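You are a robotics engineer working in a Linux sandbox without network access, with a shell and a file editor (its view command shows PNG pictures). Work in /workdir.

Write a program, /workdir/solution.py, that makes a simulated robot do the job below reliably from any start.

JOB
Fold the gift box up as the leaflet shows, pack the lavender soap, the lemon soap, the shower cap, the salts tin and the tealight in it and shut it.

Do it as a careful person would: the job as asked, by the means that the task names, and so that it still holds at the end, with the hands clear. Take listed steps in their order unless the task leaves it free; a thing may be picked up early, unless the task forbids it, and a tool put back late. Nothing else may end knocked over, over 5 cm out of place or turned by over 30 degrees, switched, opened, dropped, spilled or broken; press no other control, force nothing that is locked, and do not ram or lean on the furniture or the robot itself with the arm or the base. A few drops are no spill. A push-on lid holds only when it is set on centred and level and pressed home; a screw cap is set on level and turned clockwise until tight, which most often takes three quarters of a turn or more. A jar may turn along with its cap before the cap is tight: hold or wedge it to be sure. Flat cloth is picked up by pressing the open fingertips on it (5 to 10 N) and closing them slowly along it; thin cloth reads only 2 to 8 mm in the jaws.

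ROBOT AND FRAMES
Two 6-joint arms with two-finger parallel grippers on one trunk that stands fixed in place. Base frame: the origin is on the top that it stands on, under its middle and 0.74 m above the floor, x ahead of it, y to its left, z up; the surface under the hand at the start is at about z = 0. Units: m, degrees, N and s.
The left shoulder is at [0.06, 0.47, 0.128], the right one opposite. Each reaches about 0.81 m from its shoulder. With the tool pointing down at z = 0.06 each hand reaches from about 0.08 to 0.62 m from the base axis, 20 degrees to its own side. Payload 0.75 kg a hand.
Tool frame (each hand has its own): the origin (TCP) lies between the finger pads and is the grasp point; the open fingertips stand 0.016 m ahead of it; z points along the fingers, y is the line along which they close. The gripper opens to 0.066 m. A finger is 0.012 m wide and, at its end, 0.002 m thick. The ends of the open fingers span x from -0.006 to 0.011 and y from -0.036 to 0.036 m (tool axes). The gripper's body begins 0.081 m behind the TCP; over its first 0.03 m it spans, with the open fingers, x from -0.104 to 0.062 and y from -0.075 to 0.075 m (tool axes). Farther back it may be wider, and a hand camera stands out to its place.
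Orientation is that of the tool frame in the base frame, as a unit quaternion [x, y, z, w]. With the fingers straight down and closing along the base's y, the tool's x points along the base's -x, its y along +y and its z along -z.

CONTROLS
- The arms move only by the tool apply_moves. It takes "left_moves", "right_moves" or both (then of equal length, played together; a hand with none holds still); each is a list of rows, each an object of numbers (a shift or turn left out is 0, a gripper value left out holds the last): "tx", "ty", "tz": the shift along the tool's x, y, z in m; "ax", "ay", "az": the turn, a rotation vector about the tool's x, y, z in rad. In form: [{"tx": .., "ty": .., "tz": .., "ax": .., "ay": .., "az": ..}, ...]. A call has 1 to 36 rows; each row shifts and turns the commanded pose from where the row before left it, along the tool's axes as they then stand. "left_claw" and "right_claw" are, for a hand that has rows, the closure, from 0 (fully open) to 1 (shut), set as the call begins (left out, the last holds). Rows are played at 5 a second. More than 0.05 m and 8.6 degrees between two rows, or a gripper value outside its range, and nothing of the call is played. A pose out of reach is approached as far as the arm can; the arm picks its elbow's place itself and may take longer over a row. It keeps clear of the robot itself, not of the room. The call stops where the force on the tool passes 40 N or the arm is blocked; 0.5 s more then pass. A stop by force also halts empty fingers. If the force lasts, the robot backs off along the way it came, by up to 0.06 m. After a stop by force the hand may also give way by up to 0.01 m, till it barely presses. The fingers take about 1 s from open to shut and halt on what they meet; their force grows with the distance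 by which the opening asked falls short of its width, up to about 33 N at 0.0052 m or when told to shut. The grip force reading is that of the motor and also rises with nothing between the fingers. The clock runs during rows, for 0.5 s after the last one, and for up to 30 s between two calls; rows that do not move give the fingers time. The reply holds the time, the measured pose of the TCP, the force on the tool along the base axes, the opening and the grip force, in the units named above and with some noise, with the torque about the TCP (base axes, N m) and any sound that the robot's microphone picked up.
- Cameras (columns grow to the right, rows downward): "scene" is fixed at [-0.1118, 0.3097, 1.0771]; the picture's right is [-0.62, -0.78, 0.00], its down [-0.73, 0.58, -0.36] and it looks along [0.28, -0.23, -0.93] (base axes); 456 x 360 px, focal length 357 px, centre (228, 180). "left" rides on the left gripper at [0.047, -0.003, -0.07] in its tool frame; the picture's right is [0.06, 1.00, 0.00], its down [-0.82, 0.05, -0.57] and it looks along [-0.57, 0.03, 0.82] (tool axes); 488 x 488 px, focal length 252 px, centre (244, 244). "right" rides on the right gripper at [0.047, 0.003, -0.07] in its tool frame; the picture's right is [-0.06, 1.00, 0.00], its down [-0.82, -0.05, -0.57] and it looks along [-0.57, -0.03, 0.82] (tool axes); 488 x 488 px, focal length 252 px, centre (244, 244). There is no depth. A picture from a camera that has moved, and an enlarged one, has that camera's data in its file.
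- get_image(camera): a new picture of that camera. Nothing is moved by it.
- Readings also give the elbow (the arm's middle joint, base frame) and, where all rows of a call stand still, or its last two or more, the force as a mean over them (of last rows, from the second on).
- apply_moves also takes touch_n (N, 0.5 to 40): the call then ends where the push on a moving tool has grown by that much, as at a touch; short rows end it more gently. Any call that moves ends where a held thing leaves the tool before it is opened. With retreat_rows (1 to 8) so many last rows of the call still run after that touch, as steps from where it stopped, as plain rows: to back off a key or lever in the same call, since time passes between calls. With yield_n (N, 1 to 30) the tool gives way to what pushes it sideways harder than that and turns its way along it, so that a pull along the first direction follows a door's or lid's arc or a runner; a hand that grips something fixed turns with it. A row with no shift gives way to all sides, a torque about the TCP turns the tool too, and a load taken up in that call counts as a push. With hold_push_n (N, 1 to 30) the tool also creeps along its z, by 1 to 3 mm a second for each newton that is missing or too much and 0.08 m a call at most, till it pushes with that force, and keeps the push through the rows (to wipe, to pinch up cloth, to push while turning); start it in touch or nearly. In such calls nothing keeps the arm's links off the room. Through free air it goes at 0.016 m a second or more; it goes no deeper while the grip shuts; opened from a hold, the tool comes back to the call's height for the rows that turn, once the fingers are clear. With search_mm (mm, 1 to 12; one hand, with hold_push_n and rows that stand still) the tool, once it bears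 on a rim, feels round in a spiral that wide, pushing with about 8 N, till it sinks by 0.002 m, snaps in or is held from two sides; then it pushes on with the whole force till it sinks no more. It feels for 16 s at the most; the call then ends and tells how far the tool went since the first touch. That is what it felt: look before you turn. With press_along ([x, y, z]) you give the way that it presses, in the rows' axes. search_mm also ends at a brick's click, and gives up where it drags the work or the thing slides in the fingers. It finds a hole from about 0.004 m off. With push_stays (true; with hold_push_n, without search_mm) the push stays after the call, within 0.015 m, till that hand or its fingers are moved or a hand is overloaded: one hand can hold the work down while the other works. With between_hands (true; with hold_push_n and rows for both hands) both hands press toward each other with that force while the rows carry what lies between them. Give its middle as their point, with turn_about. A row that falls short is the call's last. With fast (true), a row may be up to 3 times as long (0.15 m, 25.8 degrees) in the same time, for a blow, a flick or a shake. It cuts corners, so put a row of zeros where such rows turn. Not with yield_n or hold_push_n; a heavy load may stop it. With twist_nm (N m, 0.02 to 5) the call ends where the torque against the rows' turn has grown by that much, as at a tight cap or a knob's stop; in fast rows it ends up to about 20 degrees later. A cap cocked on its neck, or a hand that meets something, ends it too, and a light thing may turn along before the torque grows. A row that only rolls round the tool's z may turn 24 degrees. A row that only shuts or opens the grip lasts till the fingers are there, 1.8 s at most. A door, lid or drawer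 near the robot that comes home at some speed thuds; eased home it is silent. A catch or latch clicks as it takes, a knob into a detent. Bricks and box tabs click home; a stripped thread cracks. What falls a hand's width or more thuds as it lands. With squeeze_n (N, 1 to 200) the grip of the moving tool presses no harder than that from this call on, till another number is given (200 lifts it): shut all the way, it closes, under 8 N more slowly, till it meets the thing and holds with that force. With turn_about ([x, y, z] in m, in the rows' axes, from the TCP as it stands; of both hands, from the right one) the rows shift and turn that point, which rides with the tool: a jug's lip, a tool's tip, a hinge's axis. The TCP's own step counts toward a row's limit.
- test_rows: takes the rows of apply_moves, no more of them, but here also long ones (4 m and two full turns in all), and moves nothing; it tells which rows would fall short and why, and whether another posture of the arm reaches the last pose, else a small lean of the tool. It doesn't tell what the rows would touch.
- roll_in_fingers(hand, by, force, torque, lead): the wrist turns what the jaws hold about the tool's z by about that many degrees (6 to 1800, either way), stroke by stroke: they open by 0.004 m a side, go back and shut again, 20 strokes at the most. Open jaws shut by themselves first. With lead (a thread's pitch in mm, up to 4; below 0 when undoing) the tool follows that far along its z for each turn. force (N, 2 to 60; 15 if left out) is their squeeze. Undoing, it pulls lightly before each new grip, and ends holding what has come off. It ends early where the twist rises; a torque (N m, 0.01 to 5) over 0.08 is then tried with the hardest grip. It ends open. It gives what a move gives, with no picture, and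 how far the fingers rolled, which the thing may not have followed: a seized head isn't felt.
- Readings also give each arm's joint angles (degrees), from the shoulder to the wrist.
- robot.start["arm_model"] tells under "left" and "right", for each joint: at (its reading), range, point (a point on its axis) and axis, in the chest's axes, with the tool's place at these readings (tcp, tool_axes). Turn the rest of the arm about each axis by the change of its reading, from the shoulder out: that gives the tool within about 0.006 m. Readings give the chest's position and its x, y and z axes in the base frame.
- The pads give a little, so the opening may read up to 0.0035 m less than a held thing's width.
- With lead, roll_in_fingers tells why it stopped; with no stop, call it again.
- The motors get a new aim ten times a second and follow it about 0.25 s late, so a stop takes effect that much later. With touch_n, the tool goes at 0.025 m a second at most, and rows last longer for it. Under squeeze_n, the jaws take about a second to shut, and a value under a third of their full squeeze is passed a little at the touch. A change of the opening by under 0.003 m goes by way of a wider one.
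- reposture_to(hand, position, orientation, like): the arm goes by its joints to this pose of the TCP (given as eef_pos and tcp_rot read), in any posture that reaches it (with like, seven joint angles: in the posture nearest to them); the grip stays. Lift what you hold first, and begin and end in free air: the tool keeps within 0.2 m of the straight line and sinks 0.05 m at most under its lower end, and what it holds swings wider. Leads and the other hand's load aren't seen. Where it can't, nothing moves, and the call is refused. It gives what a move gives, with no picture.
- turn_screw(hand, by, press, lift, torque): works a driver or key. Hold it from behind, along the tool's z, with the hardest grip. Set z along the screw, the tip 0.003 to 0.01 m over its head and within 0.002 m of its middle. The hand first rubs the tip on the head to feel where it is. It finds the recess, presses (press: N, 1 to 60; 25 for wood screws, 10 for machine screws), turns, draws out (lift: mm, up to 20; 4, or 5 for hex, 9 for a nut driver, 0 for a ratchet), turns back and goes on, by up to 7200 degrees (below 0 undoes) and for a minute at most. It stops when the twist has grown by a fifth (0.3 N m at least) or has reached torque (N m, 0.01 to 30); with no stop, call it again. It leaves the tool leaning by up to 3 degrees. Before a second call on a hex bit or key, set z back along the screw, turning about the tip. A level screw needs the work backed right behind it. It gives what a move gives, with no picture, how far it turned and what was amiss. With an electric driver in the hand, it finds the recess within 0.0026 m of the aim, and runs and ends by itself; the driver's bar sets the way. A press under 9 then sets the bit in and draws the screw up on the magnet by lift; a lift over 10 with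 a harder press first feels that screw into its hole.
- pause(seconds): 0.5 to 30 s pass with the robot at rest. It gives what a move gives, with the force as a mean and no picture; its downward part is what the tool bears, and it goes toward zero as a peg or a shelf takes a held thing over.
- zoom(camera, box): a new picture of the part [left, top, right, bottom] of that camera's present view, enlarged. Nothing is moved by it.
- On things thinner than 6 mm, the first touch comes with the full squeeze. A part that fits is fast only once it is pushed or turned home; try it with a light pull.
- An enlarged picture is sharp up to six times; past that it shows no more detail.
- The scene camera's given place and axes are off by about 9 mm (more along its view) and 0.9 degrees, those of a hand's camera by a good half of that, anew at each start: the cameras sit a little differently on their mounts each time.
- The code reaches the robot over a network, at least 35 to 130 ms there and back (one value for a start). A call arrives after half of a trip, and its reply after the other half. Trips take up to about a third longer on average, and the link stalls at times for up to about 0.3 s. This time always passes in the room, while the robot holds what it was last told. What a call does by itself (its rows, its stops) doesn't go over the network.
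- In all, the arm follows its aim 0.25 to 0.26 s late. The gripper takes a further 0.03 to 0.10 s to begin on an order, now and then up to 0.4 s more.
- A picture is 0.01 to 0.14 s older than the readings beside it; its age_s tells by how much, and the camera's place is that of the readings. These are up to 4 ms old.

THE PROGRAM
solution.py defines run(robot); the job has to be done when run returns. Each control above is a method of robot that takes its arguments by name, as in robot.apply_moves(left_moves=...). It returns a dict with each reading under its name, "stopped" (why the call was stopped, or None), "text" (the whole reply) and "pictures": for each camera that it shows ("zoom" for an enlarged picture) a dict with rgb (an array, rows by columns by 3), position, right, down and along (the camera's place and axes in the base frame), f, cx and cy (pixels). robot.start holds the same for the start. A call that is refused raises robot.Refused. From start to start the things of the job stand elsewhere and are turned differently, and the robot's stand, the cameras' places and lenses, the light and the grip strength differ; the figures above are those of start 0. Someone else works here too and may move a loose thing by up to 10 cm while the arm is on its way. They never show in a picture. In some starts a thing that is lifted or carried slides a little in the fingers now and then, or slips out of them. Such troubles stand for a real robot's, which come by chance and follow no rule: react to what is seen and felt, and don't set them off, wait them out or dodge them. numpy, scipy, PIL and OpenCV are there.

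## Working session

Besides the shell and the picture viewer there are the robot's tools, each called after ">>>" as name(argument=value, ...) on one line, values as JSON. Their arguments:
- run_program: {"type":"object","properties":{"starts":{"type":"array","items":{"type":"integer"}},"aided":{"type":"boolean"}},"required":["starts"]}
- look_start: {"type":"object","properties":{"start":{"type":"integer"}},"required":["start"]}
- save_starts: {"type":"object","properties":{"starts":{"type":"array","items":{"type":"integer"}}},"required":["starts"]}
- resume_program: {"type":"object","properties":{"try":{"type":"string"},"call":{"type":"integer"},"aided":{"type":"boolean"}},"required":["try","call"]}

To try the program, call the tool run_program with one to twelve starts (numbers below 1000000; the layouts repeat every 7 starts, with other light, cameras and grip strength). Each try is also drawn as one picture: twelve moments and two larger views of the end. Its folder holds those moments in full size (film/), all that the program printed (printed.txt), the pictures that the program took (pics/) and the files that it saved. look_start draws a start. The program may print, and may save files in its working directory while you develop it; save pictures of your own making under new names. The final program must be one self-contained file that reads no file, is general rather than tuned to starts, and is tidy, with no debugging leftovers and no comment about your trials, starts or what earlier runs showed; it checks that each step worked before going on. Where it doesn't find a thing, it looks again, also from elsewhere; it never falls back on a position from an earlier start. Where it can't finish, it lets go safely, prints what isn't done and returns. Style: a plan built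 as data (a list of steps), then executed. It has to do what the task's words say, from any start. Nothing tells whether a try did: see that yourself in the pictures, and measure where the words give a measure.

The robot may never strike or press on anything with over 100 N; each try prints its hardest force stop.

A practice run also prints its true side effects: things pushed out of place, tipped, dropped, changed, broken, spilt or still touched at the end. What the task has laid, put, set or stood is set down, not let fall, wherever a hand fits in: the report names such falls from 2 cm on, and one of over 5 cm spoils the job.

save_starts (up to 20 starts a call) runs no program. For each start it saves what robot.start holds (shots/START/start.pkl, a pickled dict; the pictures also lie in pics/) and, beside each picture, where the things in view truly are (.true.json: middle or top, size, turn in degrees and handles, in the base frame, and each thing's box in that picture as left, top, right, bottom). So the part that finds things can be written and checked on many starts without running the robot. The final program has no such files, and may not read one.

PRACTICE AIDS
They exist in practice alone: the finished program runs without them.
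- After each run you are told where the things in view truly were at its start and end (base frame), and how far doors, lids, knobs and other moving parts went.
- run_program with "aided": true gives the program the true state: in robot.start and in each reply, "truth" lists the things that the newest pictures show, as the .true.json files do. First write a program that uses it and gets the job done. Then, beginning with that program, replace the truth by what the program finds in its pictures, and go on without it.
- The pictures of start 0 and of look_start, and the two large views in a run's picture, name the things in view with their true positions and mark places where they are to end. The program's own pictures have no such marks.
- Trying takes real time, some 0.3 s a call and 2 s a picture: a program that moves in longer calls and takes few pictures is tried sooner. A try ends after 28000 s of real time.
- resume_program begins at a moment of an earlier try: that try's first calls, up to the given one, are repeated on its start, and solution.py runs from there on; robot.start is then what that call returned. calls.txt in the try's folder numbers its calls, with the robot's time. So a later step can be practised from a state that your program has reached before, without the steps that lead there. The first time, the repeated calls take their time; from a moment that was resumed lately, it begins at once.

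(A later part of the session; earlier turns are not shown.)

>>> run_program(starts=[0,1,2,3,4,5,6], aided=true)

```text
start 0: the program crashed; ended at 8 s after 1 calls; force stops 0; side effects: none; picture: runs/078_start0/film.png
truly, at the start (base frame, m): gift box middle [0.054, 0.174, 0.002], turned 177.0 degrees; lavender soap middle [-0.007, -0.293, 0.01], turned -89.0 degrees; gift box inside top [0.054, 0.172, 0.003], turned 177.0 degrees; lemon soap middle [0.235, -0.161, 0.01], turned 27.0 degrees; shower cap middle [0.214, -0.365, 0.009], turned -2.0 degrees; salts tin middle [0.139, -0.264, 0.01], turned -96.0 degrees; tealight middle [0.06, -0.262, 0.009], turned -76.0 degrees; leaflet middle [0.428, 0.255, 0.133], turned -89.0 degrees; socket cup middle [0.32, -0.11, 0.018], turned -98.0 degrees; gift box left front ear middle [0.187, 0.285, 0.002], turned to -0.0 degrees (shut 90.0, open 0.0); gift box left lid wing middle [0.161, -0.066, 0.002], turned to 0.0 degrees (shut 90.0, open 0.0); gift box lid flap middle [0.038, -0.166, 0.002], turned to 0.0 degrees (shut 90.0, open 0.0); gift box inner wall middle [0.062, 0.351, 0.002], turned to -0.0 degrees (shut 90.0, open 0.0); gift box wall top middle [0.061, 0.322, 0.002], turned to -0.0 degrees (shut 90.0, open 0.0)
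truly, at the end (base frame, m): gift box middle [0.054, 0.174, 0.002], turned 177.0 degrees; lavender soap middle [-0.007, -0.293, 0.01], turned -89.0 degrees; gift box inside top [0.054, 0.172, 0.003], turned 177.0 degrees; lemon soap middle [0.235, -0.161, 0.01], turned 27.0 degrees; shower cap middle [0.214, -0.365, 0.009], turned -2.0 degrees; salts tin middle [0.139, -0.264, 0.01], turned -96.0 degrees; tealight middle [0.06, -0.262, 0.009], turned -76.0 degrees; leaflet middle [0.428, 0.255, 0.133], turned -89.0 degrees; gift box left front ear middle [0.187, 0.285, 0.002], turned to -0.0 degrees (shut 90.0, open 0.0); socket cup middle [0.32, -0.11, 0.018], turned -98.0 degrees; gift box left side middle [0.182, 0.168, 0.002], turned to 0.0 degrees (shut 90.0, open 0.0); gift box front wall middle [0.059, 0.292, 0.002], turned to -0.0 degrees (shut 90.0, open 0.0); gift box wall top middle [0.061, 0.322, 0.002], turned to -0.0 degrees (shut 90.0, open 0.0); gift box left lid wing middle [0.161, -0.066, 0.002], turned to 0.0 degrees (shut 90.0, open 0.0); gift box lid flap middle [0.038, -0.166, 0.002], turned to 0.0 degrees (shut 90.0, open 0.0); gift box inner wall middle [0.062, 0.351, 0.002], turned to -0.0 degrees (shut 90.0, open 0.0)
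truly, parts that move: gift box left front ear turns from 90 (shut) to 0 (open) degrees: -0 at the start, -0 to -0 on the way, -0 at the end; gift box left lid wing turns from 90 (shut) to 0 (open) degrees: 0 at the start, 0 to 0 on the way, 0 at the end; gift box lid flap turns from 90 (shut) to 0 (open) degrees: 0 at the start, 0 to 0 on the way, 0 at the end; gift box inner wall turns from 90 (shut) to 0 (open) degrees: -0 at the start, -0 to -0 on the way, -0 at the end; gift box wall top turns from 90 (shut) to 0 (open) degrees: -0 at the start, -0 to -0 on the way, -0 at the end; gift box left side turns from 90 (shut) to 0 (open) degrees: 0 at the start, 0 to 0 on the way, 0 at the end; gift box front wall turns from 90 (shut) to 0 (open) degrees: -0 at the start, -0 to -0 on the way, -0 at the end
ase.survey(s); s.keep(); s.save(); say('SURVEY',s.robot.n,'cpu%.0f'%time.process_time(),s.boxerr(),*[s.itemerr(i) for i in s.items.values()])
    ~~~~~~~~~~~^^^
  File "solution.py", line 1889, in survey
    views += self.look_round(swing)
             ~~~~~~~~~~~~~~~^^^^^^^
  File "solution.py", line 1875, in look_round
    self.travel(hand, aim(vec(*place) * (1, -s, 1), leaning(way, lean), np.cross(Z, way), NONE), OPEN)
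    ~~~~~~~~~~~^^^^^^^^^^^^^^^^^^^^^^^^^^^^^^^^^^^^^^^^^^^^^^^^^^^^^^^^^^^^^^^^^^^^^^^^^^^^^^^^^^^^^^^
  File "solution.py", line 866, in travel
    self.play({hand: path}, None, None if claw is None else {hand: claw}, load is not None)
    ~~~~~~~~~^^^^^^^^^^^^^^^^^^^^^^^^^^^^^^^^^^^^^^^^^^^^^^^^^^^^^^^^^^^^^^^^^^^^^^^^^^^^^^
  File "solution.py", line 2146, in play
    say(' ',s.robot.n,h[0],'t%.0f'%s.reply['t'],'at',r1(apply(np.linalg.inv(s.box),apply(T,TIP*Z)),d=0),'err',r1(B@(T-paths[h][-1])[:3,3]),'F',r1(B@A.force,1,0),'w%.1f'%(A.width*1000),s.reply['stopped'] or '','CLICK'*s.reply['text'].count('click'),'THUD'*s.reply['text'].count('thud'),'REACH'*('out of reach' in s.reply['text']))
    ~~~^^^^^^^^^^^^^^^^^^^^^^^^^^^^^^^^^^^^^^^^^^^^^^^^^^^^^^^^^^^^^^^^^^^^^^^^^^^^^^^^^^^^^^^^^^^^^^^^^^^^^^^^^^^^^^^^^^^^^^^^^^^^^^^^^^^^^^^^^^^^^^^^^^^^^^^^^^^^^^^^^^^^^^^^^^^^^^^^^^^^^^^^^^^^^^^^^^^^^^^^^^^^^^^^^^^^^^^^^^^^^^^^^^^^^^^^^^^^^^^^^^^^^^^^^^^^^^^^^^^^^^^^^^^^^^^^^^^^^^^^^^^^^^^^^^^^^^^^^^^^^^^^^^^^^^^^^^^^^^^^^^
  File "solution.py", line 2092, in say
    with open('log.txt','a') as f: print(*a,file=f)
                                   ~~~~~^^^^^^^^^^^
TypeError: <lambda>() got an unexpected keyword argument 'file'

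During handling of the above exception, another exception occurred:

Traceback (most recent call last):
  File "solution.py", line 2177, in run
    except Exception: print(traceback.format_exc()[-900:])
                      ~~~~~^^^^^^^^^^^^^^^^^^^^^^^^^^^^^^^
  File "solution.py", line 2093, in <lambda>
    print=lambda *a,_p=print:(_p(*a),say('!!!',*a))
                                     ~~~^^^^^^^^^^
  File "solution.py", line 2092, in say
    with open('log.txt','a') as f: print(*a,file=f)
                                   ~~~~~^^^^^^^^^^^
TypeError: <lambda>() got an unexpected keyword argument 'file'

start 1: the program crashed; ended at 14 s after 1 calls; force stops 0; side effects: none; picture: runs/078_start1/film.png
truly, at the start (base frame, m): gift box middle [0.151, -0.222, 0.002], turned 4.0 degrees; lavender soap middle [0.271, 0.378, 0.01], turned 110.0 degrees; gift box inside top [0.15, -0.22, 0.003], turned 4.0 degrees; lemon soap middle [0.108, 0.326, 0.01], turned -141.0 degrees; shower cap middle [0.199, 0.511, 0.009], turned 153.0 degrees; tealight middle [0.241, 0.302, 0.009], turned 86.0 degrees; gift box right front ear middle [0.287, -0.33, 0.002], turned to -0.0 degrees (shut 90.0, open 0.0); gift box inner wall middle [0.163, -0.399, 0.002], turned to -0.0 degrees (shut 90.0, open 0.0); gift box wall top middle [0.161, -0.37, 0.002], turned to -0.0 degrees (shut 90.0, open 0.0); gift box front wall middle [0.159, -0.34, 0.002], turned to -0.0 degrees (shut 90.0, open 0.0); gift box right side middle [0.278, -0.213, 0.002], turned to 0.0 degrees (shut 90.0, open 0.0); gift box lid flap middle [0.126, 0.117, 0.002], turned to 0.0 degrees (shut 90.0, open 0.0); gift box left front ear middle [0.031, -0.348, 0.002], turned to -0.0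 degrees (shut 90.0, open 0.0); gift box right lid wing middle [0.251, 0.02, 0.002], turned to 0.0 degrees (shut 90.0, open 0.0); gift box right back ear middle [0.27, -0.096, 0.002], turned to 0.0 degrees (shut 90.0, open 0.0)
truly, at the end (base frame, m): gift box middle [0.151, -0.222, 0.002], turned 4.0 degrees; lavender soap middle [0.271, 0.378, 0.01], turned 110.0 degrees; gift box inside top [0.15, -0.22, 0.003], turned 4.0 degrees; lemon soap middle [0.108, 0.326, 0.01], turned -141.0 degrees; shower cap middle [0.199, 0.511, 0.009], turned 153.0 degrees; salts tin middle [0.151, 0.215, 0.01], turned 77.0 degrees; tealight middle [0.241, 0.302, 0.009], turned 86.0 degrees; gift box right front ear middle [0.287, -0.33, 0.002], turned to -0.0 degrees (shut 90.0, open 0.0); gift box inner wall middle [0.163, -0.399, 0.002], turned to -0.0 degrees (shut 90.0, open 0.0); gift box wall top middle [0.161, -0.37, 0.002], turned to -0.0 degrees (shut 90.0, open 0.0); gift box front wall middle [0.159, -0.34, 0.002], turned to -0.0 degrees (shut 90.0, open 0.0); gift box right side middle [0.278, -0.213, 0.002], turned to 0.0 degrees (shut 90.0, open 0.0); gift box lid flap middle [0.126, 0.117, 0.002], turned to 0.0 degrees (shut 90.0, open 0.0); gift box right lid wing middle [0.251, 0.02, 0.002], turned to 0.0 degrees (shut 90.0, open 0.0); gift box left front ear middle [0.031, -0.348, 0.002], turned to -0.0 degrees (shut 90.0, open 0.0); gift box right back ear middle [0.27, -0.096, 0.002], turned to 0.0 degrees (shut 90.0, open 0.0)
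truly, parts that move: gift box right front ear turns from 90 (shut) to 0 (open) degrees: -0 at the start, -0 to -0 on the way, -0 at the end; gift box inner wall turns from 90 (shut) to 0 (open) degrees: -0 at the start, -0 to -0 on the way, -0 at the end; gift box wall top turns from 90 (shut) to 0 (open) degrees: -0 at the start, -0 to -0 on the way, -0 at the end; gift box front wall turns from 90 (shut) to 0 (open) degrees: -0 at the start, -0 to -0 on the way, -0 at the end; gift box right side turns from 90 (shut) to 0 (open) degrees: 0 at the start, 0 to 0 on the way, 0 at the end; gift box lid flap turns from 90 (shut) to 0 (open) degrees: 0 at the start, 0 to 0 on the way, 0 at the end; gift box left front ear turns from 90 (shut) to 0 (open) degrees: -0 at the start, -0 to -0 on the way, -0 at the end; gift box right lid wing turns from 90 (shut) to 0 (open) degrees: 0 at the start, 0 to 0 on the way, 0 at the end
ase.survey(s); s.keep(); s.save(); say('SURVEY',s.robot.n,'cpu%.0f'%time.process_time(),s.boxerr(),*[s.itemerr(i) for i in s.items.values()])
    ~~~~~~~~~~~^^^
  File "solution.py", line 1889, in survey
    views += self.look_round(swing)
             ~~~~~~~~~~~~~~~^^^^^^^
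  File "solution.py", line 1875, in look_round
    self.travel(hand, aim(vec(*place) * (1, -s, 1), leaning(way, lean), np.cross(Z, way), NONE), OPEN)
    ~~~~~~~~~~~^^^^^^^^^^^^^^^^^^^^^^^^^^^^^^^^^^^^^^^^^^^^^^^^^^^^^^^^^^^^^^^^^^^^^^^^^^^^^^^^^^^^^^^
  File "solution.py", line 866, in travel
    self.play({hand: path}, None, None if claw is None else {hand: claw}, load is not None)
    ~~~~~~~~~^^^^^^^^^^^^^^^^^^^^^^^^^^^^^^^^^^^^^^^^^^^^^^^^^^^^^^^^^^^^^^^^^^^^^^^^^^^^^^
  File "solution.py", line 2146, in play
    say(' ',s.robot.n,h[0],'t%.0f'%s.reply['t'],'at',r1(apply(np.linalg.inv(s.box),apply(T,TIP*Z)),d=0),'err',r1(B@(T-paths[h][-1])[:3,3]),'F',r1(B@A.force,1,0),'w%.1f'%(A.width*1000),s.reply['stopped'] or '','CLICK'*s.reply['text'].count('click'),'THUD'*s.reply['text'].count('thud'),'REACH'*('out of reach' in s.reply['text']))
    ~~~^^^^^^^^^^^^^^^^^^^^^^^^^^^^^^^^^^^^^^^^^^^^^^^^^^^^^^^^^^^^^^^^^^^^^^^^^^^^^^^^^^^^^^^^^^^^^^^^^^^^^^^^^^^^^^^^^^^^^^^^^^^^^^^^^^^^^^^^^^^^^^^^^^^^^^^^^^^^^^^^^^^^^^^^^^^^^^^^^^^^^^^^^^^^^^^^^^^^^^^^^^^^^^^^^^^^^^^^^^^^^^^^^^^^^^^^^^^^^^^^^^^^^^^^^^^^^^^^^^^^^^^^^^^^^^^^^^^^^^^^^^^^^^^^^^^^^^^^^^^^^^^^^^^^^^^^^^^^^^^^^^
  File "solution.py", line 2092, in say
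    with open('log.txt','a') as f: print(*a,file=f)
                                   ~~~~~^^^^^^^^^^^
TypeError: <lambda>() got an unexpected keyword argument 'file'

During handling of the above exception, another exception occurred:

Traceback (most recent call last):
  File "solution.py", line 2177, in run
    except Exception: print(traceback.format_exc()[-900:])
                      ~~~~~^^^^^^^^^^^^^^^^^^^^^^^^^^^^^^^
  File "solution.py", line 2093, in <lambda>
    print=lambda *a,_p=print:(_p(*a),say('!!!',*a))
                                     ~~~^^^^^^^^^^
  File "solution.py", line 2092, in say
    with open('log.txt','a') as f: print(*a,file=f)
                                   ~~~~~^^^^^^^^^^^
TypeError: <lambda>() got an unexpected keyword argument 'file'

start 2: the program crashed; ended at 12 s after 1 calls; force stops 0; side effects: none; picture: runs/078_start2/film.png
truly, at the start (base frame, m): gift box middle [0.076, 0.246, 0.002], turned 147.0 degrees; lavender soap middle [0.069, -0.32, 0.01], turned -84.0 degrees; gift box inside top [0.075, 0.245, 0.003], turned 147.0 degrees; lemon soap middle [0.124, -0.169, 0.01], turned 20.0 degrees; shower cap middle [0.216, -0.44, 0.009], turned -2.0 degrees; salts tin middle [0.205, -0.09, 0.01], turned -101.0 degrees; tealight middle [0.041, -0.141, 0.009], turned -80.0 degrees; socket cup middle [0.32, -0.11, 0.018], turned -98.0 degrees; gift box left back ear middle [0.121, 0.078, 0.002], turned to 0.0 degrees (shut 90.0, open 0.0); gift box left side middle [0.184, 0.177, 0.002], turned to 0.0 degrees (shut 90.0, open 0.0); gift box left lid wing middle [0.049, -0.015, 0.002], turned to 0.0 degrees (shut 90.0, open 0.0); leaflet middle [0.457, 0.246, 0.133], turned -92.0 degrees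; gift box left front ear middle [0.247, 0.276, 0.002], turned to -0.0 degrees (shut 90.0, open 0.0); gift box back wall middle [0.012, 0.147, 0.002], turned to -0.0 degrees (shut 90.0, open 0.0); gift box lid middle [-0.048, 0.051, 0.002], turned to -0.0 degrees (shut 90.0, open 0.0); gift box front wall middle [0.14, 0.346, 0.002], turned to -0.0 degrees (shut 90.0, open 0.0)
truly, at the end (base frame, m): gift box middle [0.076, 0.246, 0.002], turned 147.0 degrees; lavender soap middle [0.069, -0.32, 0.01], turned -84.0 degrees; gift box inside top [0.075, 0.245, 0.003], turned 147.0 degrees; lemon soap middle [0.124, -0.169, 0.01], turned 20.0 degrees; shower cap middle [0.216, -0.44, 0.009], turned -2.0 degrees; salts tin middle [0.205, -0.09, 0.01], turned -101.0 degrees; tealight middle [0.041, -0.141, 0.009], turned -80.0 degrees; leaflet middle [0.457, 0.246, 0.133], turned -92.0 degrees; gift box left front ear middle [0.247, 0.276, 0.002], turned to -0.0 degrees (shut 90.0, open 0.0); gift box inner wall middle [0.172, 0.396, 0.002], turned to -0.0 degrees (shut 90.0, open 0.0); gift box left side middle [0.184, 0.177, 0.002], turned to 0.0 degrees (shut 90.0, open 0.0); gift box wall top middle [0.156, 0.371, 0.002], turned to -0.0 degrees (shut 90.0, open 0.0); gift box front wall middle [0.14, 0.346, 0.002], turned to -0.0 degrees (shut 90.0, open 0.0); socket cup middle [0.32, -0.11, 0.018], turned -98.0 degrees; gift box left back ear middle [0.121, 0.078, 0.002], turned to 0.0 degrees (shut 90.0, open 0.0)
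truly, parts that move: gift box left back ear turns from 90 (shut) to 0 (open) degrees: 0 at the start, 0 to 0 on the way, 0 at the end; gift box left side turns from 90 (shut) to 0 (open) degrees: 0 at the start, 0 to 0 on the way, 0 at the end; gift box left lid wing turns from 90 (shut) to 0 (open) degrees: 0 at the start, 0 to 0 on the way, 0 at the end; gift box left front ear turns from 90 (shut) to 0 (open) degrees: -0 at the start, -0 to -0 on the way, -0 at the end; gift box back wall turns from 90 (shut) to 0 (open) degrees: -0 at the start, -0 to -0 on the way, -0 at the end; gift box lid turns from 90 (shut) to 0 (open) degrees: -0 at the start, -0 to -0 on the way, -0 at the end; gift box front wall turns from 90 (shut) to 0 (open) degrees: -0 at the start, -0 to -0 on the way, -0 at the end; gift box inner wall turns from 90 (shut) to 0 (open) degrees: -0 at the start, -0 to -0 on the way, -0 at the end
ase.survey(s); s.keep(); s.save(); say('SURVEY',s.robot.n,'cpu%.0f'%time.process_time(),s.boxerr(),*[s.itemerr(i) for i in s.items.values()])
    ~~~~~~~~~~~^^^
  File "solution.py", line 1889, in survey
    views += self.look_round(swing)
             ~~~~~~~~~~~~~~~^^^^^^^
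  File "solution.py", line 1875, in look_round
    self.travel(hand, aim(vec(*place) * (1, -s, 1), leaning(way, lean), np.cross(Z, way), NONE), OPEN)
    ~~~~~~~~~~~^^^^^^^^^^^^^^^^^^^^^^^^^^^^^^^^^^^^^^^^^^^^^^^^^^^^^^^^^^^^^^^^^^^^^^^^^^^^^^^^^^^^^^^
  File "solution.py", line 866, in travel
    self.play({hand: path}, None, None if claw is None else {hand: claw}, load is not None)
    ~~~~~~~~~^^^^^^^^^^^^^^^^^^^^^^^^^^^^^^^^^^^^^^^^^^^^^^^^^^^^^^^^^^^^^^^^^^^^^^^^^^^^^^
  File "solution.py", line 2146, in play
    say(' ',s.robot.n,h[0],'t%.0f'%s.reply['t'],'at',r1(apply(np.linalg.inv(s.box),apply(T,TIP*Z)),d=0),'err',r1(B@(T-paths[h][-1])[:3,3]),'F',r1(B@A.force,1,0),'w%.1f'%(A.width*1000),s.reply['stopped'] or '','CLICK'*s.reply['text'].count('click'),'THUD'*s.reply['text'].count('thud'),'REACH'*('out of reach' in s.reply['text']))
    ~~~^^^^^^^^^^^^^^^^^^^^^^^^^^^^^^^^^^^^^^^^^^^^^^^^^^^^^^^^^^^^^^^^^^^^^^^^^^^^^^^^^^^^^^^^^^^^^^^^^^^^^^^^^^^^^^^^^^^^^^^^^^^^^^^^^^^^^^^^^^^^^^^^^^^^^^^^^^^^^^^^^^^^^^^^^^^^^^^^^^^^^^^^^^^^^^^^^^^^^^^^^^^^^^^^^^^^^^^^^^^^^^^^^^^^^^^^^^^^^^^^^^^^^^^^^^^^^^^^^^^^^^^^^^^^^^^^^^^^^^^^^^^^^^^^^^^^^^^^^^^^^^^^^^^^^^^^^^^^^^^^^^
  File "solution.py", line 2092, in say
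    with open('log.txt','a') as f: print(*a,file=f)
                                   ~~~~~^^^^^^^^^^^
TypeError: <lambda>() got an unexpected keyword argument 'file'

During handling of the above exception, another exception occurred:

Traceback (most recent call last):
  File "solution.py", line 2177, in run
    except Exception: print(traceback.format_exc()[-900:])
                      ~~~~~^^^^^^^^^^^^^^^^^^^^^^^^^^^^^^^
  File "solution.py", line 2093, in <lambda>
    print=lambda *a,_p=print:(_p(*a),say('!!!',*a))
                                     ~~~^^^^^^^^^^
  File "solution.py", line 2092, in say
    with open('log.txt','a') as f: print(*a,file=f)
                                   ~~~~~^^^^^^^^^^^
TypeError: <lambda>() got an unexpected keyword argument 'file'

start 3: the program crashed; ended at 8 s after 1 calls; force stops 0; side effects: none; picture: runs/078_start3/film.png
truly, at the start (base frame, m): gift box middle [0.202, -0.157, 0.002], turned -30.0 degrees; lavender soap middle [0.126, 0.351, 0.01], turned 108.0 degrees; gift box inside top [0.203, -0.155, 0.003], turned -30.0 degrees; lemon soap middle [0.159, 0.256, 0.01], turned -164.0 degrees; shower cap middle [0.273, 0.477, 0.009], turned 134.0 degrees; salts tin middle [0.063, 0.103, 0.01], turned 71.0 degrees; tealight middle [0.319, 0.234, 0.009], turned 76.0 degrees; gift box lid middle [0.318, 0.043, 0.002], turned to 0.0 degrees (shut 90.0, open 0.0); gift box back wall middle [0.262, -0.055, 0.002], turned to -0.0 degrees (shut 90.0, open 0.0); gift box left lid wing middle [0.218, 0.105, 0.002], turned to 0.0 degrees (shut 90.0, open 0.0); gift box right lid wing middle [0.422, -0.013, 0.002], turned to 0.0 degrees (shut 90.0, open 0.0); gift box left back ear middle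 [0.151, 0.009, 0.002], turned to 0.0 degrees (shut 90.0, open 0.0); gift box lid flap middle [0.373, 0.137, 0.002], turned to 0.0 degrees (shut 90.0, open 0.0); gift box right back ear middle [0.372, -0.12, 0.002], turned to 0.0 degrees (shut 90.0, open 0.0); gift box left side middle [0.091, -0.092, 0.002], turned to 0.0 degrees (shut 90.0, open 0.0); gift box right side middle [0.313, -0.221, 0.002], turned to 0.0 degrees (shut 90.0, open 0.0)
truly, at the end (base frame, m): gift box middle [0.202, -0.157, 0.002], turned -30.0 degrees; lavender soap middle [0.126, 0.351, 0.01], turned 108.0 degrees; gift box inside top [0.203, -0.155, 0.003], turned -30.0 degrees; lemon soap middle [0.159, 0.256, 0.01], turned -164.0 degrees; shower cap middle [0.273, 0.477, 0.009], turned 134.0 degrees; salts tin middle [0.063, 0.103, 0.01], turned 71.0 degrees; tealight middle [0.319, 0.234, 0.009], turned 76.0 degrees; gift box lid middle [0.318, 0.043, 0.002], turned to 0.0 degrees (shut 90.0, open 0.0); gift box back wall middle [0.262, -0.055, 0.002], turned to -0.0 degrees (shut 90.0, open 0.0); gift box left lid wing middle [0.218, 0.105, 0.002], turned to 0.0 degrees (shut 90.0, open 0.0); gift box right lid wing middle [0.422, -0.013, 0.002], turned to 0.0 degrees (shut 90.0, open 0.0); gift box left back ear middle [0.151, 0.009, 0.002], turned to 0.0 degrees (shut 90.0, open 0.0); gift box lid flap middle [0.373, 0.137, 0.002], turned to 0.0 degrees (shut 90.0, open 0.0); gift box right back ear middle [0.372, -0.12, 0.002], turned to 0.0 degrees (shut 90.0, open 0.0); gift box left side middle [0.091, -0.092, 0.002], turned to 0.0 degrees (shut 90.0, open 0.0); gift box right side middle [0.313, -0.221, 0.002], turned to 0.0 degrees (shut 90.0, open 0.0)
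truly, parts that move: gift box lid turns from 90 (shut) to 0 (open) degrees: 0 at the start, 0 to 0 on the way, 0 at the end; gift box back wall turns from 90 (shut) to 0 (open) degrees: -0 at the start, -0 to -0 on the way, -0 at the end; gift box left lid wing turns from 90 (shut) to 0 (open) degrees: 0 at the start, 0 to 0 on the way, 0 at the end; gift box right lid wing turns from 90 (shut) to 0 (open) degrees: 0 at the start, 0 to 0 on the way, 0 at the end; gift box left back ear turns from 90 (shut) to 0 (open) degrees: 0 at the start, 0 to 0 on the way, 0 at the end; gift box lid flap turns from 90 (shut) to 0 (open) degrees: 0 at the start, 0 to 0 on the way, 0 at the end; gift box right back ear turns from 90 (shut) to 0 (open) degrees: 0 at the start, 0 to 0 on the way, 0 at the end; gift box left side turns from 90 (shut) to 0 (open) degrees: 0 at the start, 0 to 0 on the way, 0 at the end
ase.survey(s); s.keep(); s.save(); say('SURVEY',s.robot.n,'cpu%.0f'%time.process_time(),s.boxerr(),*[s.itemerr(i) for i in s.items.values()])
    ~~~~~~~~~~~^^^
  File "solution.py", line 1889, in survey
    views += self.look_round(swing)
             ~~~~~~~~~~~~~~~^^^^^^^
  File "solution.py", line 1875, in look_round
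    self.travel(hand, aim(vec(*place) * (1, -s, 1), leaning(way, lean), np.cross(Z, way), NONE), OPEN)
    ~~~~~~~~~~~^^^^^^^^^^^^^^^^^^^^^^^^^^^^^^^^^^^^^^^^^^^^^^^^^^^^^^^^^^^^^^^^^^^^^^^^^^^^^^^^^^^^^^^
  File "solution.py", line 866, in travel
    self.play({hand: path}, None, None if claw is None else {hand: claw}, load is not None)
    ~~~~~~~~~^^^^^^^^^^^^^^^^^^^^^^^^^^^^^^^^^^^^^^^^^^^^^^^^^^^^^^^^^^^^^^^^^^^^^^^^^^^^^^
  File "solution.py", line 2146, in play
    say(' ',s.robot.n,h[0],'t%.0f'%s.reply['t'],'at',r1(apply(np.linalg.inv(s.box),apply(T,TIP*Z)),d=0),'err',r1(B@(T-paths[h][-1])[:3,3]),'F',r1(B@A.force,1,0),'w%.1f'%(A.width*1000),s.reply['stopped'] or '','CLICK'*s.reply['text'].count('click'),'THUD'*s.reply['text'].count('thud'),'REACH'*('out of reach' in s.reply['text']))
    ~~~^^^^^^^^^^^^^^^^^^^^^^^^^^^^^^^^^^^^^^^^^^^^^^^^^^^^^^^^^^^^^^^^^^^^^^^^^^^^^^^^^^^^^^^^^^^^^^^^^^^^^^^^^^^^^^^^^^^^^^^^^^^^^^^^^^^^^^^^^^^^^^^^^^^^^^^^^^^^^^^^^^^^^^^^^^^^^^^^^^^^^^^^^^^^^^^^^^^^^^^^^^^^^^^^^^^^^^^^^^^^^^^^^^^^^^^^^^^^^^^^^^^^^^^^^^^^^^^^^^^^^^^^^^^^^^^^^^^^^^^^^^^^^^^^^^^^^^^^^^^^^^^^^^^^^^^^^^^^^^^^^^
  File "solution.py", line 2092, in say
    with open('log.txt','a') as f: print(*a,file=f)
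                                   ~~~~~^^^^^^^^^^^
TypeError: <lambda>() got an unexpected keyword argument 'file'

During handling of the above exception, another exception occurred:

Traceback (most recent call last):
  File "solution.py", line 2177, in run
    except Exception: print(traceback.format_exc()[-900:])
                      ~~~~~^^^^^^^^^^^^^^^^^^^^^^^^^^^^^^^
  File "solution.py", line 2093, in <lambda>
    print=lambda *a,_p=print:(_p(*a),say('!!!',*a))
                                     ~~~^^^^^^^^^^
  File "solution.py", line 2092, in say
    with open('log.txt','a') as f: print(*a,file=f)
                                   ~~~~~^^^^^^^^^^^
TypeError: <lambda>() got an unexpected keyword argument 'file'

start 4: the program crashed; ended at 14 s after 1 calls; force stops 0; side effects: none; picture: runs/078_start4/film.png
truly, at the start (base frame, m): gift box middle [0.229, -0.203, 0.002], turned -8.0 degrees; lavender soap middle [0.191, 0.353, 0.01], turned 120.0 degrees; gift box inside top [0.229, -0.201, 0.003], turned -8.0 degrees; lemon soap middle [0.132, 0.243, 0.01], turned -162.0 degrees; shower cap middle [0.236, 0.468, 0.009], turned -178.0 degrees; salts tin middle [0.221, 0.24, 0.01], turned 62.0 degrees; tealight middle [0.394, 0.271, 0.009], turned 116.0 degrees; gift box right front ear middle [0.339, -0.337, 0.002], turned to -0.0 degrees (shut 90.0, open 0.0); gift box inner wall middle [0.204, -0.379, 0.002], turned to -0.0 degrees (shut 90.0, open 0.0); gift box wall top middle [0.208, -0.35, 0.002], turned to -0.0 degrees (shut 90.0, open 0.0); gift box front wall middle [0.212, -0.32, 0.002], turned to -0.0 degrees (shut 90.0, open 0.0); gift box right side middle [0.355, -0.221, 0.002], turned to 0.0 degrees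 (shut 90.0, open 0.0); gift box left front ear middle [0.085, -0.301, 0.002], turned to -0.0 degrees (shut 90.0, open 0.0); gift box right back ear middle [0.372, -0.105, 0.002], turned to 0.0 degrees (shut 90.0, open 0.0)
truly, at the end (base frame, m): gift box middle [0.229, -0.203, 0.002], turned -8.0 degrees; lavender soap middle [0.191, 0.353, 0.01], turned 120.0 degrees; gift box inside top [0.229, -0.201, 0.003], turned -8.0 degrees; lemon soap middle [0.132, 0.243, 0.01], turned -162.0 degrees; shower cap middle [0.236, 0.468, 0.009], turned -178.0 degrees; salts tin middle [0.221, 0.24, 0.01], turned 62.0 degrees; tealight middle [0.394, 0.271, 0.009], turned 116.0 degrees; gift box right front ear middle [0.339, -0.337, 0.002], turned to -0.0 degrees (shut 90.0, open 0.0); gift box inner wall middle [0.204, -0.379, 0.002], turned to -0.0 degrees (shut 90.0, open 0.0); gift box wall top middle [0.208, -0.35, 0.002], turned to -0.0 degrees (shut 90.0, open 0.0); gift box front wall middle [0.212, -0.32, 0.002], turned to -0.0 degrees (shut 90.0, open 0.0); gift box right side middle [0.355, -0.221, 0.002], turned to 0.0 degrees (shut 90.0, open 0.0); gift box lid flap middle [0.277, 0.133, 0.002], turned to 0.0 degrees (shut 90.0, open 0.0); gift box left front ear middle [0.085, -0.301, 0.002], turned to -0.0 degrees (shut 90.0, open 0.0); gift box lid middle [0.261, 0.026, 0.002], turned to 0.0 degrees (shut 90.0, open 0.0); gift box right back ear middle [0.372, -0.105, 0.002], turned to 0.0 degrees (shut 90.0, open 0.0)
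truly, parts that move: gift box right front ear turns from 90 (shut) to 0 (open) degrees: -0 at the start, -0 to -0 on the way, -0 at the end; gift box inner wall turns from 90 (shut) to 0 (open) degrees: -0 at the start, -0 to -0 on the way, -0 at the end; gift box wall top turns from 90 (shut) to 0 (open) degrees: -0 at the start, -0 to -0 on the way, -0 at the end; gift box front wall turns from 90 (shut) to 0 (open) degrees: -0 at the start, -0 to -0 on the way, -0 at the end; gift box right side turns from 90 (shut) to 0 (open) degrees: 0 at the start, 0 to 0 on the way, 0 at the end; gift box left front ear turns from 90 (shut) to 0 (open) degrees: -0 at the start, -0 to -0 on the way, -0 at the end; gift box right back ear turns from 90 (shut) to 0 (open) degrees: 0 at the start, 0 to 0 on the way, 0 at the end; gift box lid flap turns from 90 (shut) to 0 (open) degrees: 0 at the start, 0 to 0 on the way, 0 at the end
ase.survey(s); s.keep(); s.save(); say('SURVEY',s.robot.n,'cpu%.0f'%time.process_time(),s.boxerr(),*[s.itemerr(i) for i in s.items.values()])
    ~~~~~~~~~~~^^^
  File "solution.py", line 1889, in survey
    views += self.look_round(swing)
             ~~~~~~~~~~~~~~~^^^^^^^
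  File "solution.py", line 1875, in look_round
    self.travel(hand, aim(vec(*place) * (1, -s, 1), leaning(way, lean), np.cross(Z, way), NONE), OPEN)
    ~~~~~~~~~~~^^^^^^^^^^^^^^^^^^^^^^^^^^^^^^^^^^^^^^^^^^^^^^^^^^^^^^^^^^^^^^^^^^^^^^^^^^^^^^^^^^^^^^^
  File "solution.py", line 866, in travel
    self.play({hand: path}, None, None if claw is None else {hand: claw}, load is not None)
    ~~~~~~~~~^^^^^^^^^^^^^^^^^^^^^^^^^^^^^^^^^^^^^^^^^^^^^^^^^^^^^^^^^^^^^^^^^^^^^^^^^^^^^^
  File "solution.py", line 2146, in play
    say(' ',s.robot.n,h[0],'t%.0f'%s.reply['t'],'at',r1(apply(np.linalg.inv(s.box),apply(T,TIP*Z)),d=0),'err',r1(B@(T-paths[h][-1])[:3,3]),'F',r1(B@A.force,1,0),'w%.1f'%(A.width*1000),s.reply['stopped'] or '','CLICK'*s.reply['text'].count('click'),'THUD'*s.reply['text'].count('thud'),'REACH'*('out of reach' in s.reply['text']))
    ~~~^^^^^^^^^^^^^^^^^^^^^^^^^^^^^^^^^^^^^^^^^^^^^^^^^^^^^^^^^^^^^^^^^^^^^^^^^^^^^^^^^^^^^^^^^^^^^^^^^^^^^^^^^^^^^^^^^^^^^^^^^^^^^^^^^^^^^^^^^^^^^^^^^^^^^^^^^^^^^^^^^^^^^^^^^^^^^^^^^^^^^^^^^^^^^^^^^^^^^^^^^^^^^^^^^^^^^^^^^^^^^^^^^^^^^^^^^^^^^^^^^^^^^^^^^^^^^^^^^^^^^^^^^^^^^^^^^^^^^^^^^^^^^^^^^^^^^^^^^^^^^^^^^^^^^^^^^^^^^^^^^^
  File "solution.py", line 2092, in say
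    with open('log.txt','a') as f: print(*a,file=f)
                                   ~~~~~^^^^^^^^^^^
TypeError: <lambda>() got an unexpected keyword argument 'file'

During handling of the above exception, another exception occurred:

Traceback (most recent call last):
  File "solution.py", line 2177, in run
    except Exception: print(traceback.format_exc()[-900:])
                      ~~~~~^^^^^^^^^^^^^^^^^^^^^^^^^^^^^^^
  File "solution.py", line 2093, in <lambda>
    print=lambda *a,_p=print:(_p(*a),say('!!!',*a))
                                     ~~~^^^^^^^^^^
  File "solution.py", line 2092, in say
    with open('log.txt','a') as f: print(*a,file=f)
                                   ~~~~~^^^^^^^^^^^
TypeError: <lambda>() got an unexpected keyword argument 'file'

start 5: the program crashed; ended at 9 s after 1 calls; force stops 0; side effects: none; picture: runs/078_start5/film.png
truly, at the start (base frame, m): gift box middle [0.124, 0.208, 0.002], turned 151.0 degrees; lavender soap middle [0.123, -0.231, 0.01], turned -55.0 degrees; gift box inside top [0.123, 0.206, 0.003], turned 151.0 degrees; lemon soap middle [0.263, -0.229, 0.01], turned -5.0 degrees; shower cap middle [0.236, -0.352, 0.009], turned 2.0 degrees; salts tin middle [0.196, -0.109, 0.01], turned -120.0 degrees; tealight middle [0.018, -0.215, 0.009], turned -128.0 degrees; socket cup middle [0.32, -0.11, 0.018], turned -98.0 degrees; gift box left back ear middle [0.179, 0.043, 0.002], turned to 0.0 degrees (shut 90.0, open 0.0); gift box left side middle [0.236, 0.146, 0.002], turned to 0.0 degrees (shut 90.0, open 0.0); gift box left lid wing middle [0.113, -0.055, 0.002], turned to 0.0 degrees (shut 90.0, open 0.0); leaflet middle [0.462, 0.185, 0.133], turned -82.0 degrees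; gift box back wall middle [0.067, 0.104, 0.002], turned to -0.0 degrees (shut 90.0, open 0.0); gift box left front ear middle [0.293, 0.249, 0.002], turned to -0.0 degrees (shut 90.0, open 0.0); gift box lid middle [0.012, 0.005, 0.002], turned to 0.0 degrees (shut 90.0, open 0.0); gift box lid flap middle [-0.04, -0.09, 0.002], turned to 0.0 degrees (shut 90.0, open 0.0)
truly, at the end (base frame, m): gift box middle [0.124, 0.208, 0.002], turned 151.0 degrees; lavender soap middle [0.123, -0.231, 0.01], turned -55.0 degrees; gift box inside top [0.123, 0.206, 0.003], turned 151.0 degrees; lemon soap middle [0.263, -0.229, 0.01], turned -5.0 degrees; shower cap middle [0.236, -0.352, 0.009], turned 2.0 degrees; salts tin middle [0.196, -0.109, 0.01], turned -120.0 degrees; tealight middle [0.018, -0.215, 0.009], turned -128.0 degrees; leaflet middle [0.462, 0.185, 0.133], turned -82.0 degrees; gift box left front ear middle [0.293, 0.249, 0.002], turned to -0.0 degrees (shut 90.0, open 0.0); gift box inner wall middle [0.21, 0.363, 0.002], turned to -0.0 degrees (shut 90.0, open 0.0); gift box wall top middle [0.196, 0.337, 0.002], turned to -0.0 degrees (shut 90.0, open 0.0); gift box front wall middle [0.181, 0.311, 0.002], turned to -0.0 degrees (shut 90.0, open 0.0); gift box left side middle [0.236, 0.146, 0.002], turned to 0.0 degrees (shut 90.0, open 0.0); socket cup middle [0.32, -0.11, 0.018], turned -98.0 degrees; gift box right front ear middle [0.069, 0.373, 0.002], turned to -0.0 degrees (shut 90.0, open 0.0); gift box left back ear middle [0.179, 0.043, 0.002], turned to 0.0 degrees (shut 90.0, open 0.0)
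truly, parts that move: gift box left back ear turns from 90 (shut) to 0 (open) degrees: 0 at the start, 0 to 0 on the way, 0 at the end; gift box left side turns from 90 (shut) to 0 (open) degrees: 0 at the start, 0 to 0 on the way, 0 at the end; gift box left lid wing turns from 90 (shut) to 0 (open) degrees: 0 at the start, 0 to 0 on the way, 0 at the end; gift box back wall turns from 90 (shut) to 0 (open) degrees: -0 at the start, -0 to -0 on the way, -0 at the end; gift box left front ear turns from 90 (shut) to 0 (open) degrees: -0 at the start, -0 to -0 on the way, -0 at the end; gift box lid turns from 90 (shut) to 0 (open) degrees: 0 at the start, 0 to 0 on the way, 0 at the end; gift box lid flap turns from 90 (shut) to 0 (open) degrees: 0 at the start, 0 to 0 on the way, 0 at the end; gift box inner wall turns from 90 (shut) to 0 (open) degrees: -0 at the start, -0 to -0 on the way, -0 at the end
ase.survey(s); s.keep(); s.save(); say('SURVEY',s.robot.n,'cpu%.0f'%time.process_time(),s.boxerr(),*[s.itemerr(i) for i in s.items.values()])
    ~~~~~~~~~~~^^^
  File "solution.py", line 1889, in survey
    views += self.look_round(swing)
             ~~~~~~~~~~~~~~~^^^^^^^
  File "solution.py", line 1875, in look_round
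    self.travel(hand, aim(vec(*place) * (1, -s, 1), leaning(way, lean), np.cross(Z, way), NONE), OPEN)
    ~~~~~~~~~~~^^^^^^^^^^^^^^^^^^^^^^^^^^^^^^^^^^^^^^^^^^^^^^^^^^^^^^^^^^^^^^^^^^^^^^^^^^^^^^^^^^^^^^^
  File "solution.py", line 866, in travel
    self.play({hand: path}, None, None if claw is None else {hand: claw}, load is not None)
    ~~~~~~~~~^^^^^^^^^^^^^^^^^^^^^^^^^^^^^^^^^^^^^^^^^^^^^^^^^^^^^^^^^^^^^^^^^^^^^^^^^^^^^^
  File "solution.py", line 2146, in play
    say(' ',s.robot.n,h[0],'t%.0f'%s.reply['t'],'at',r1(apply(np.linalg.inv(s.box),apply(T,TIP*Z)),d=0),'err',r1(B@(T-paths[h][-1])[:3,3]),'F',r1(B@A.force,1,0),'w%.1f'%(A.width*1000),s.reply['stopped'] or '','CLICK'*s.reply['text'].count('click'),'THUD'*s.reply['text'].count('thud'),'REACH'*('out of reach' in s.reply['text']))
    ~~~^^^^^^^^^^^^^^^^^^^^^^^^^^^^^^^^^^^^^^^^^^^^^^^^^^^^^^^^^^^^^^^^^^^^^^^^^^^^^^^^^^^^^^^^^^^^^^^^^^^^^^^^^^^^^^^^^^^^^^^^^^^^^^^^^^^^^^^^^^^^^^^^^^^^^^^^^^^^^^^^^^^^^^^^^^^^^^^^^^^^^^^^^^^^^^^^^^^^^^^^^^^^^^^^^^^^^^^^^^^^^^^^^^^^^^^^^^^^^^^^^^^^^^^^^^^^^^^^^^^^^^^^^^^^^^^^^^^^^^^^^^^^^^^^^^^^^^^^^^^^^^^^^^^^^^^^^^^^^^^^^^
  File "solution.py", line 2092, in say
    with open('log.txt','a') as f: print(*a,file=f)
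                                   ~~~~~^^^^^^^^^^^
TypeError: <lambda>() got an unexpected keyword argument 'file'

During handling of the above exception, another exception occurred:

Traceback (most recent call last):
  File "solution.py", line 2177, in run
    except Exception: print(traceback.format_exc()[-900:])
                      ~~~~~^^^^^^^^^^^^^^^^^^^^^^^^^^^^^^^
  File "solution.py", line 2093, in <lambda>
    print=lambda *a,_p=print:(_p(*a),say('!!!',*a))
                                     ~~~^^^^^^^^^^
  File "solution.py", line 2092, in say
    with open('log.txt','a') as f: print(*a,file=f)
                                   ~~~~~^^^^^^^^^^^
TypeError: <lambda>() got an unexpected keyword argument 'file'

start 6: the program crashed; ended at 13 s after 1 calls; force stops 0; side effects: none; picture: runs/078_start6/film.png
truly, at the start (base frame, m): gift box middle [0.168, -0.202, 0.002], turned 2.0 degrees; lavender soap middle [0.171, 0.356, 0.01], turned 118.0 degrees; gift box inside top [0.168, -0.2, 0.003], turned 2.0 degrees; lemon soap middle [0.089, 0.291, 0.01], turned 177.0 degrees; shower cap middle [0.256, 0.416, 0.009], turned 179.0 degrees; salts tin middle [0.187, 0.232, 0.01], turned 62.0 degrees; tealight middle [0.293, 0.212, 0.009], turned 121.0 degrees; gift box right front ear middle [0.3, -0.315, 0.002], turned to -0.0 degrees (shut 90.0, open 0.0); gift box inner wall middle [0.174, -0.379, 0.002], turned to -0.0 degrees (shut 90.0, open 0.0); gift box wall top middle [0.173, -0.35, 0.002], turned to -0.0 degrees (shut 90.0, open 0.0); gift box front wall middle [0.172, -0.32, 0.002], turned to -0.0 degrees (shut 90.0, open 0.0); gift box right side middle [0.296, -0.198, 0.002], turned to 0.0 degrees (shut 90.0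, open 0.0); gift box left front ear middle [0.044, -0.323, 0.002], turned to -0.0 degrees (shut 90.0, open 0.0); gift box lid flap middle [0.157, 0.138, 0.002], turned to 0.0 degrees (shut 90.0, open 0.0)
truly, at the end (base frame, m): gift box middle [0.168, -0.202, 0.002], turned 2.0 degrees; lavender soap middle [0.171, 0.356, 0.01], turned 118.0 degrees; gift box inside top [0.168, -0.2, 0.003], turned 2.0 degrees; lemon soap middle [0.089, 0.291, 0.01], turned 177.0 degrees; shower cap middle [0.256, 0.416, 0.009], turned 179.0 degrees; salts tin middle [0.187, 0.232, 0.01], turned 62.0 degrees; tealight middle [0.293, 0.212, 0.009], turned 121.0 degrees; gift box right front ear middle [0.3, -0.315, 0.002], turned to -0.0 degrees (shut 90.0, open 0.0); gift box inner wall middle [0.174, -0.379, 0.002], turned to -0.0 degrees (shut 90.0, open 0.0); gift box wall top middle [0.173, -0.35, 0.002], turned to -0.0 degrees (shut 90.0, open 0.0); gift box front wall middle [0.172, -0.32, 0.002], turned to -0.0 degrees (shut 90.0, open 0.0); gift box right side middle [0.296, -0.198, 0.002], turned to 0.0 degrees (shut 90.0, open 0.0); gift box lid flap middle [0.157, 0.138, 0.002], turned to 0.0 degrees (shut 90.0, open 0.0); gift box right lid wing middle [0.279, 0.037, 0.002], turned to 0.0 degrees (shut 90.0, open 0.0); gift box left front ear middle [0.044, -0.323, 0.002], turned to -0.0 degrees (shut 90.0, open 0.0); gift box lid middle [0.161, 0.029, 0.002], turned to 0.0 degrees (shut 90.0, open 0.0)
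truly, parts that move: gift box right front ear turns from 90 (shut) to 0 (open) degrees: -0 at the start, -0 to -0 on the way, -0 at the end; gift box inner wall turns from 90 (shut) to 0 (open) degrees: -0 at the start, -0 to -0 on the way, -0 at the end; gift box wall top turns from 90 (shut) to 0 (open) degrees: -0 at the start, -0 to -0 on the way, -0 at the end; gift box front wall turns from 90 (shut) to 0 (open) degrees: -0 at the start, -0 to -0 on the way, -0 at the end; gift box right side turns from 90 (shut) to 0 (open) degrees: 0 at the start, 0 to 0 on the way, 0 at the end; gift box left front ear turns from 90 (shut) to 0 (open) degrees: -0 at the start, -0 to -0 on the way, -0 at the end; gift box lid flap turns from 90 (shut) to 0 (open) degrees: 0 at the start, 0 to 0 on the way, 0 at the end; gift box right lid wing turns from 90 (shut) to 0 (open) degrees: 0 at the start, 0 to 0 on the way, 0 at the end
ase.survey(s); s.keep(); s.save(); say('SURVEY',s.robot.n,'cpu%.0f'%time.process_time(),s.boxerr(),*[s.itemerr(i) for i in s.items.values()])
    ~~~~~~~~~~~^^^
  File "solution.py", line 1889, in survey
    views += self.look_round(swing)
             ~~~~~~~~~~~~~~~^^^^^^^
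  File "solution.py", line 1875, in look_round
    self.travel(hand, aim(vec(*place) * (1, -s, 1), leaning(way, lean), np.cross(Z, way), NONE), OPEN)
    ~~~~~~~~~~~^^^^^^^^^^^^^^^^^^^^^^^^^^^^^^^^^^^^^^^^^^^^^^^^^^^^^^^^^^^^^^^^^^^^^^^^^^^^^^^^^^^^^^^
  File "solution.py", line 866, in travel
    self.play({hand: path}, None, None if claw is None else {hand: claw}, load is not None)
    ~~~~~~~~~^^^^^^^^^^^^^^^^^^^^^^^^^^^^^^^^^^^^^^^^^^^^^^^^^^^^^^^^^^^^^^^^^^^^^^^^^^^^^^
  File "solution.py", line 2146, in play
    say(' ',s.robot.n,h[0],'t%.0f'%s.reply['t'],'at',r1(apply(np.linalg.inv(s.box),apply(T,TIP*Z)),d=0),'err',r1(B@(T-paths[h][-1])[:3,3]),'F',r1(B@A.force,1,0),'w%.1f'%(A.width*1000),s.reply['stopped'] or '','CLICK'*s.reply['text'].count('click'),'THUD'*s.reply['text'].count('thud'),'REACH'*('out of reach' in s.reply['text']))
    ~~~^^^^^^^^^^^^^^^^^^^^^^^^^^^^^^^^^^^^^^^^^^^^^^^^^^^^^^^^^^^^^^^^^^^^^^^^^^^^^^^^^^^^^^^^^^^^^^^^^^^^^^^^^^^^^^^^^^^^^^^^^^^^^^^^^^^^^^^^^^^^^^^^^^^^^^^^^^^^^^^^^^^^^^^^^^^^^^^^^^^^^^^^^^^^^^^^^^^^^^^^^^^^^^^^^^^^^^^^^^^^^^^^^^^^^^^^^^^^^^^^^^^^^^^^^^^^^^^^^^^^^^^^^^^^^^^^^^^^^^^^^^^^^^^^^^^^^^^^^^^^^^^^^^^^^^^^^^^^^^^^^^
  File "solution.py", line 2092, in say
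    with open('log.txt','a') as f: print(*a,file=f)
                                   ~~~~~^^^^^^^^^^^
TypeError: <lambda>() got an unexpected keyword argument 'file'

During handling of the above exception, another exception occurred:

Traceback (most recent call last):
  File "solution.py", line 2177, in run
    except Exception: print(traceback.format_exc()[-900:])
                      ~~~~~^^^^^^^^^^^^^^^^^^^^^^^^^^^^^^^
  File "solution.py", line 2093, in <lambda>
    print=lambda *a,_p=print:(_p(*a),say('!!!',*a))
                                     ~~~^^^^^^^^^^
  File "solution.py", line 2092, in say
    with open('log.txt','a') as f: print(*a,file=f)
                                   ~~~~~^^^^^^^^^^^
TypeError: <lambda>() got an unexpected keyword argument 'file'
```

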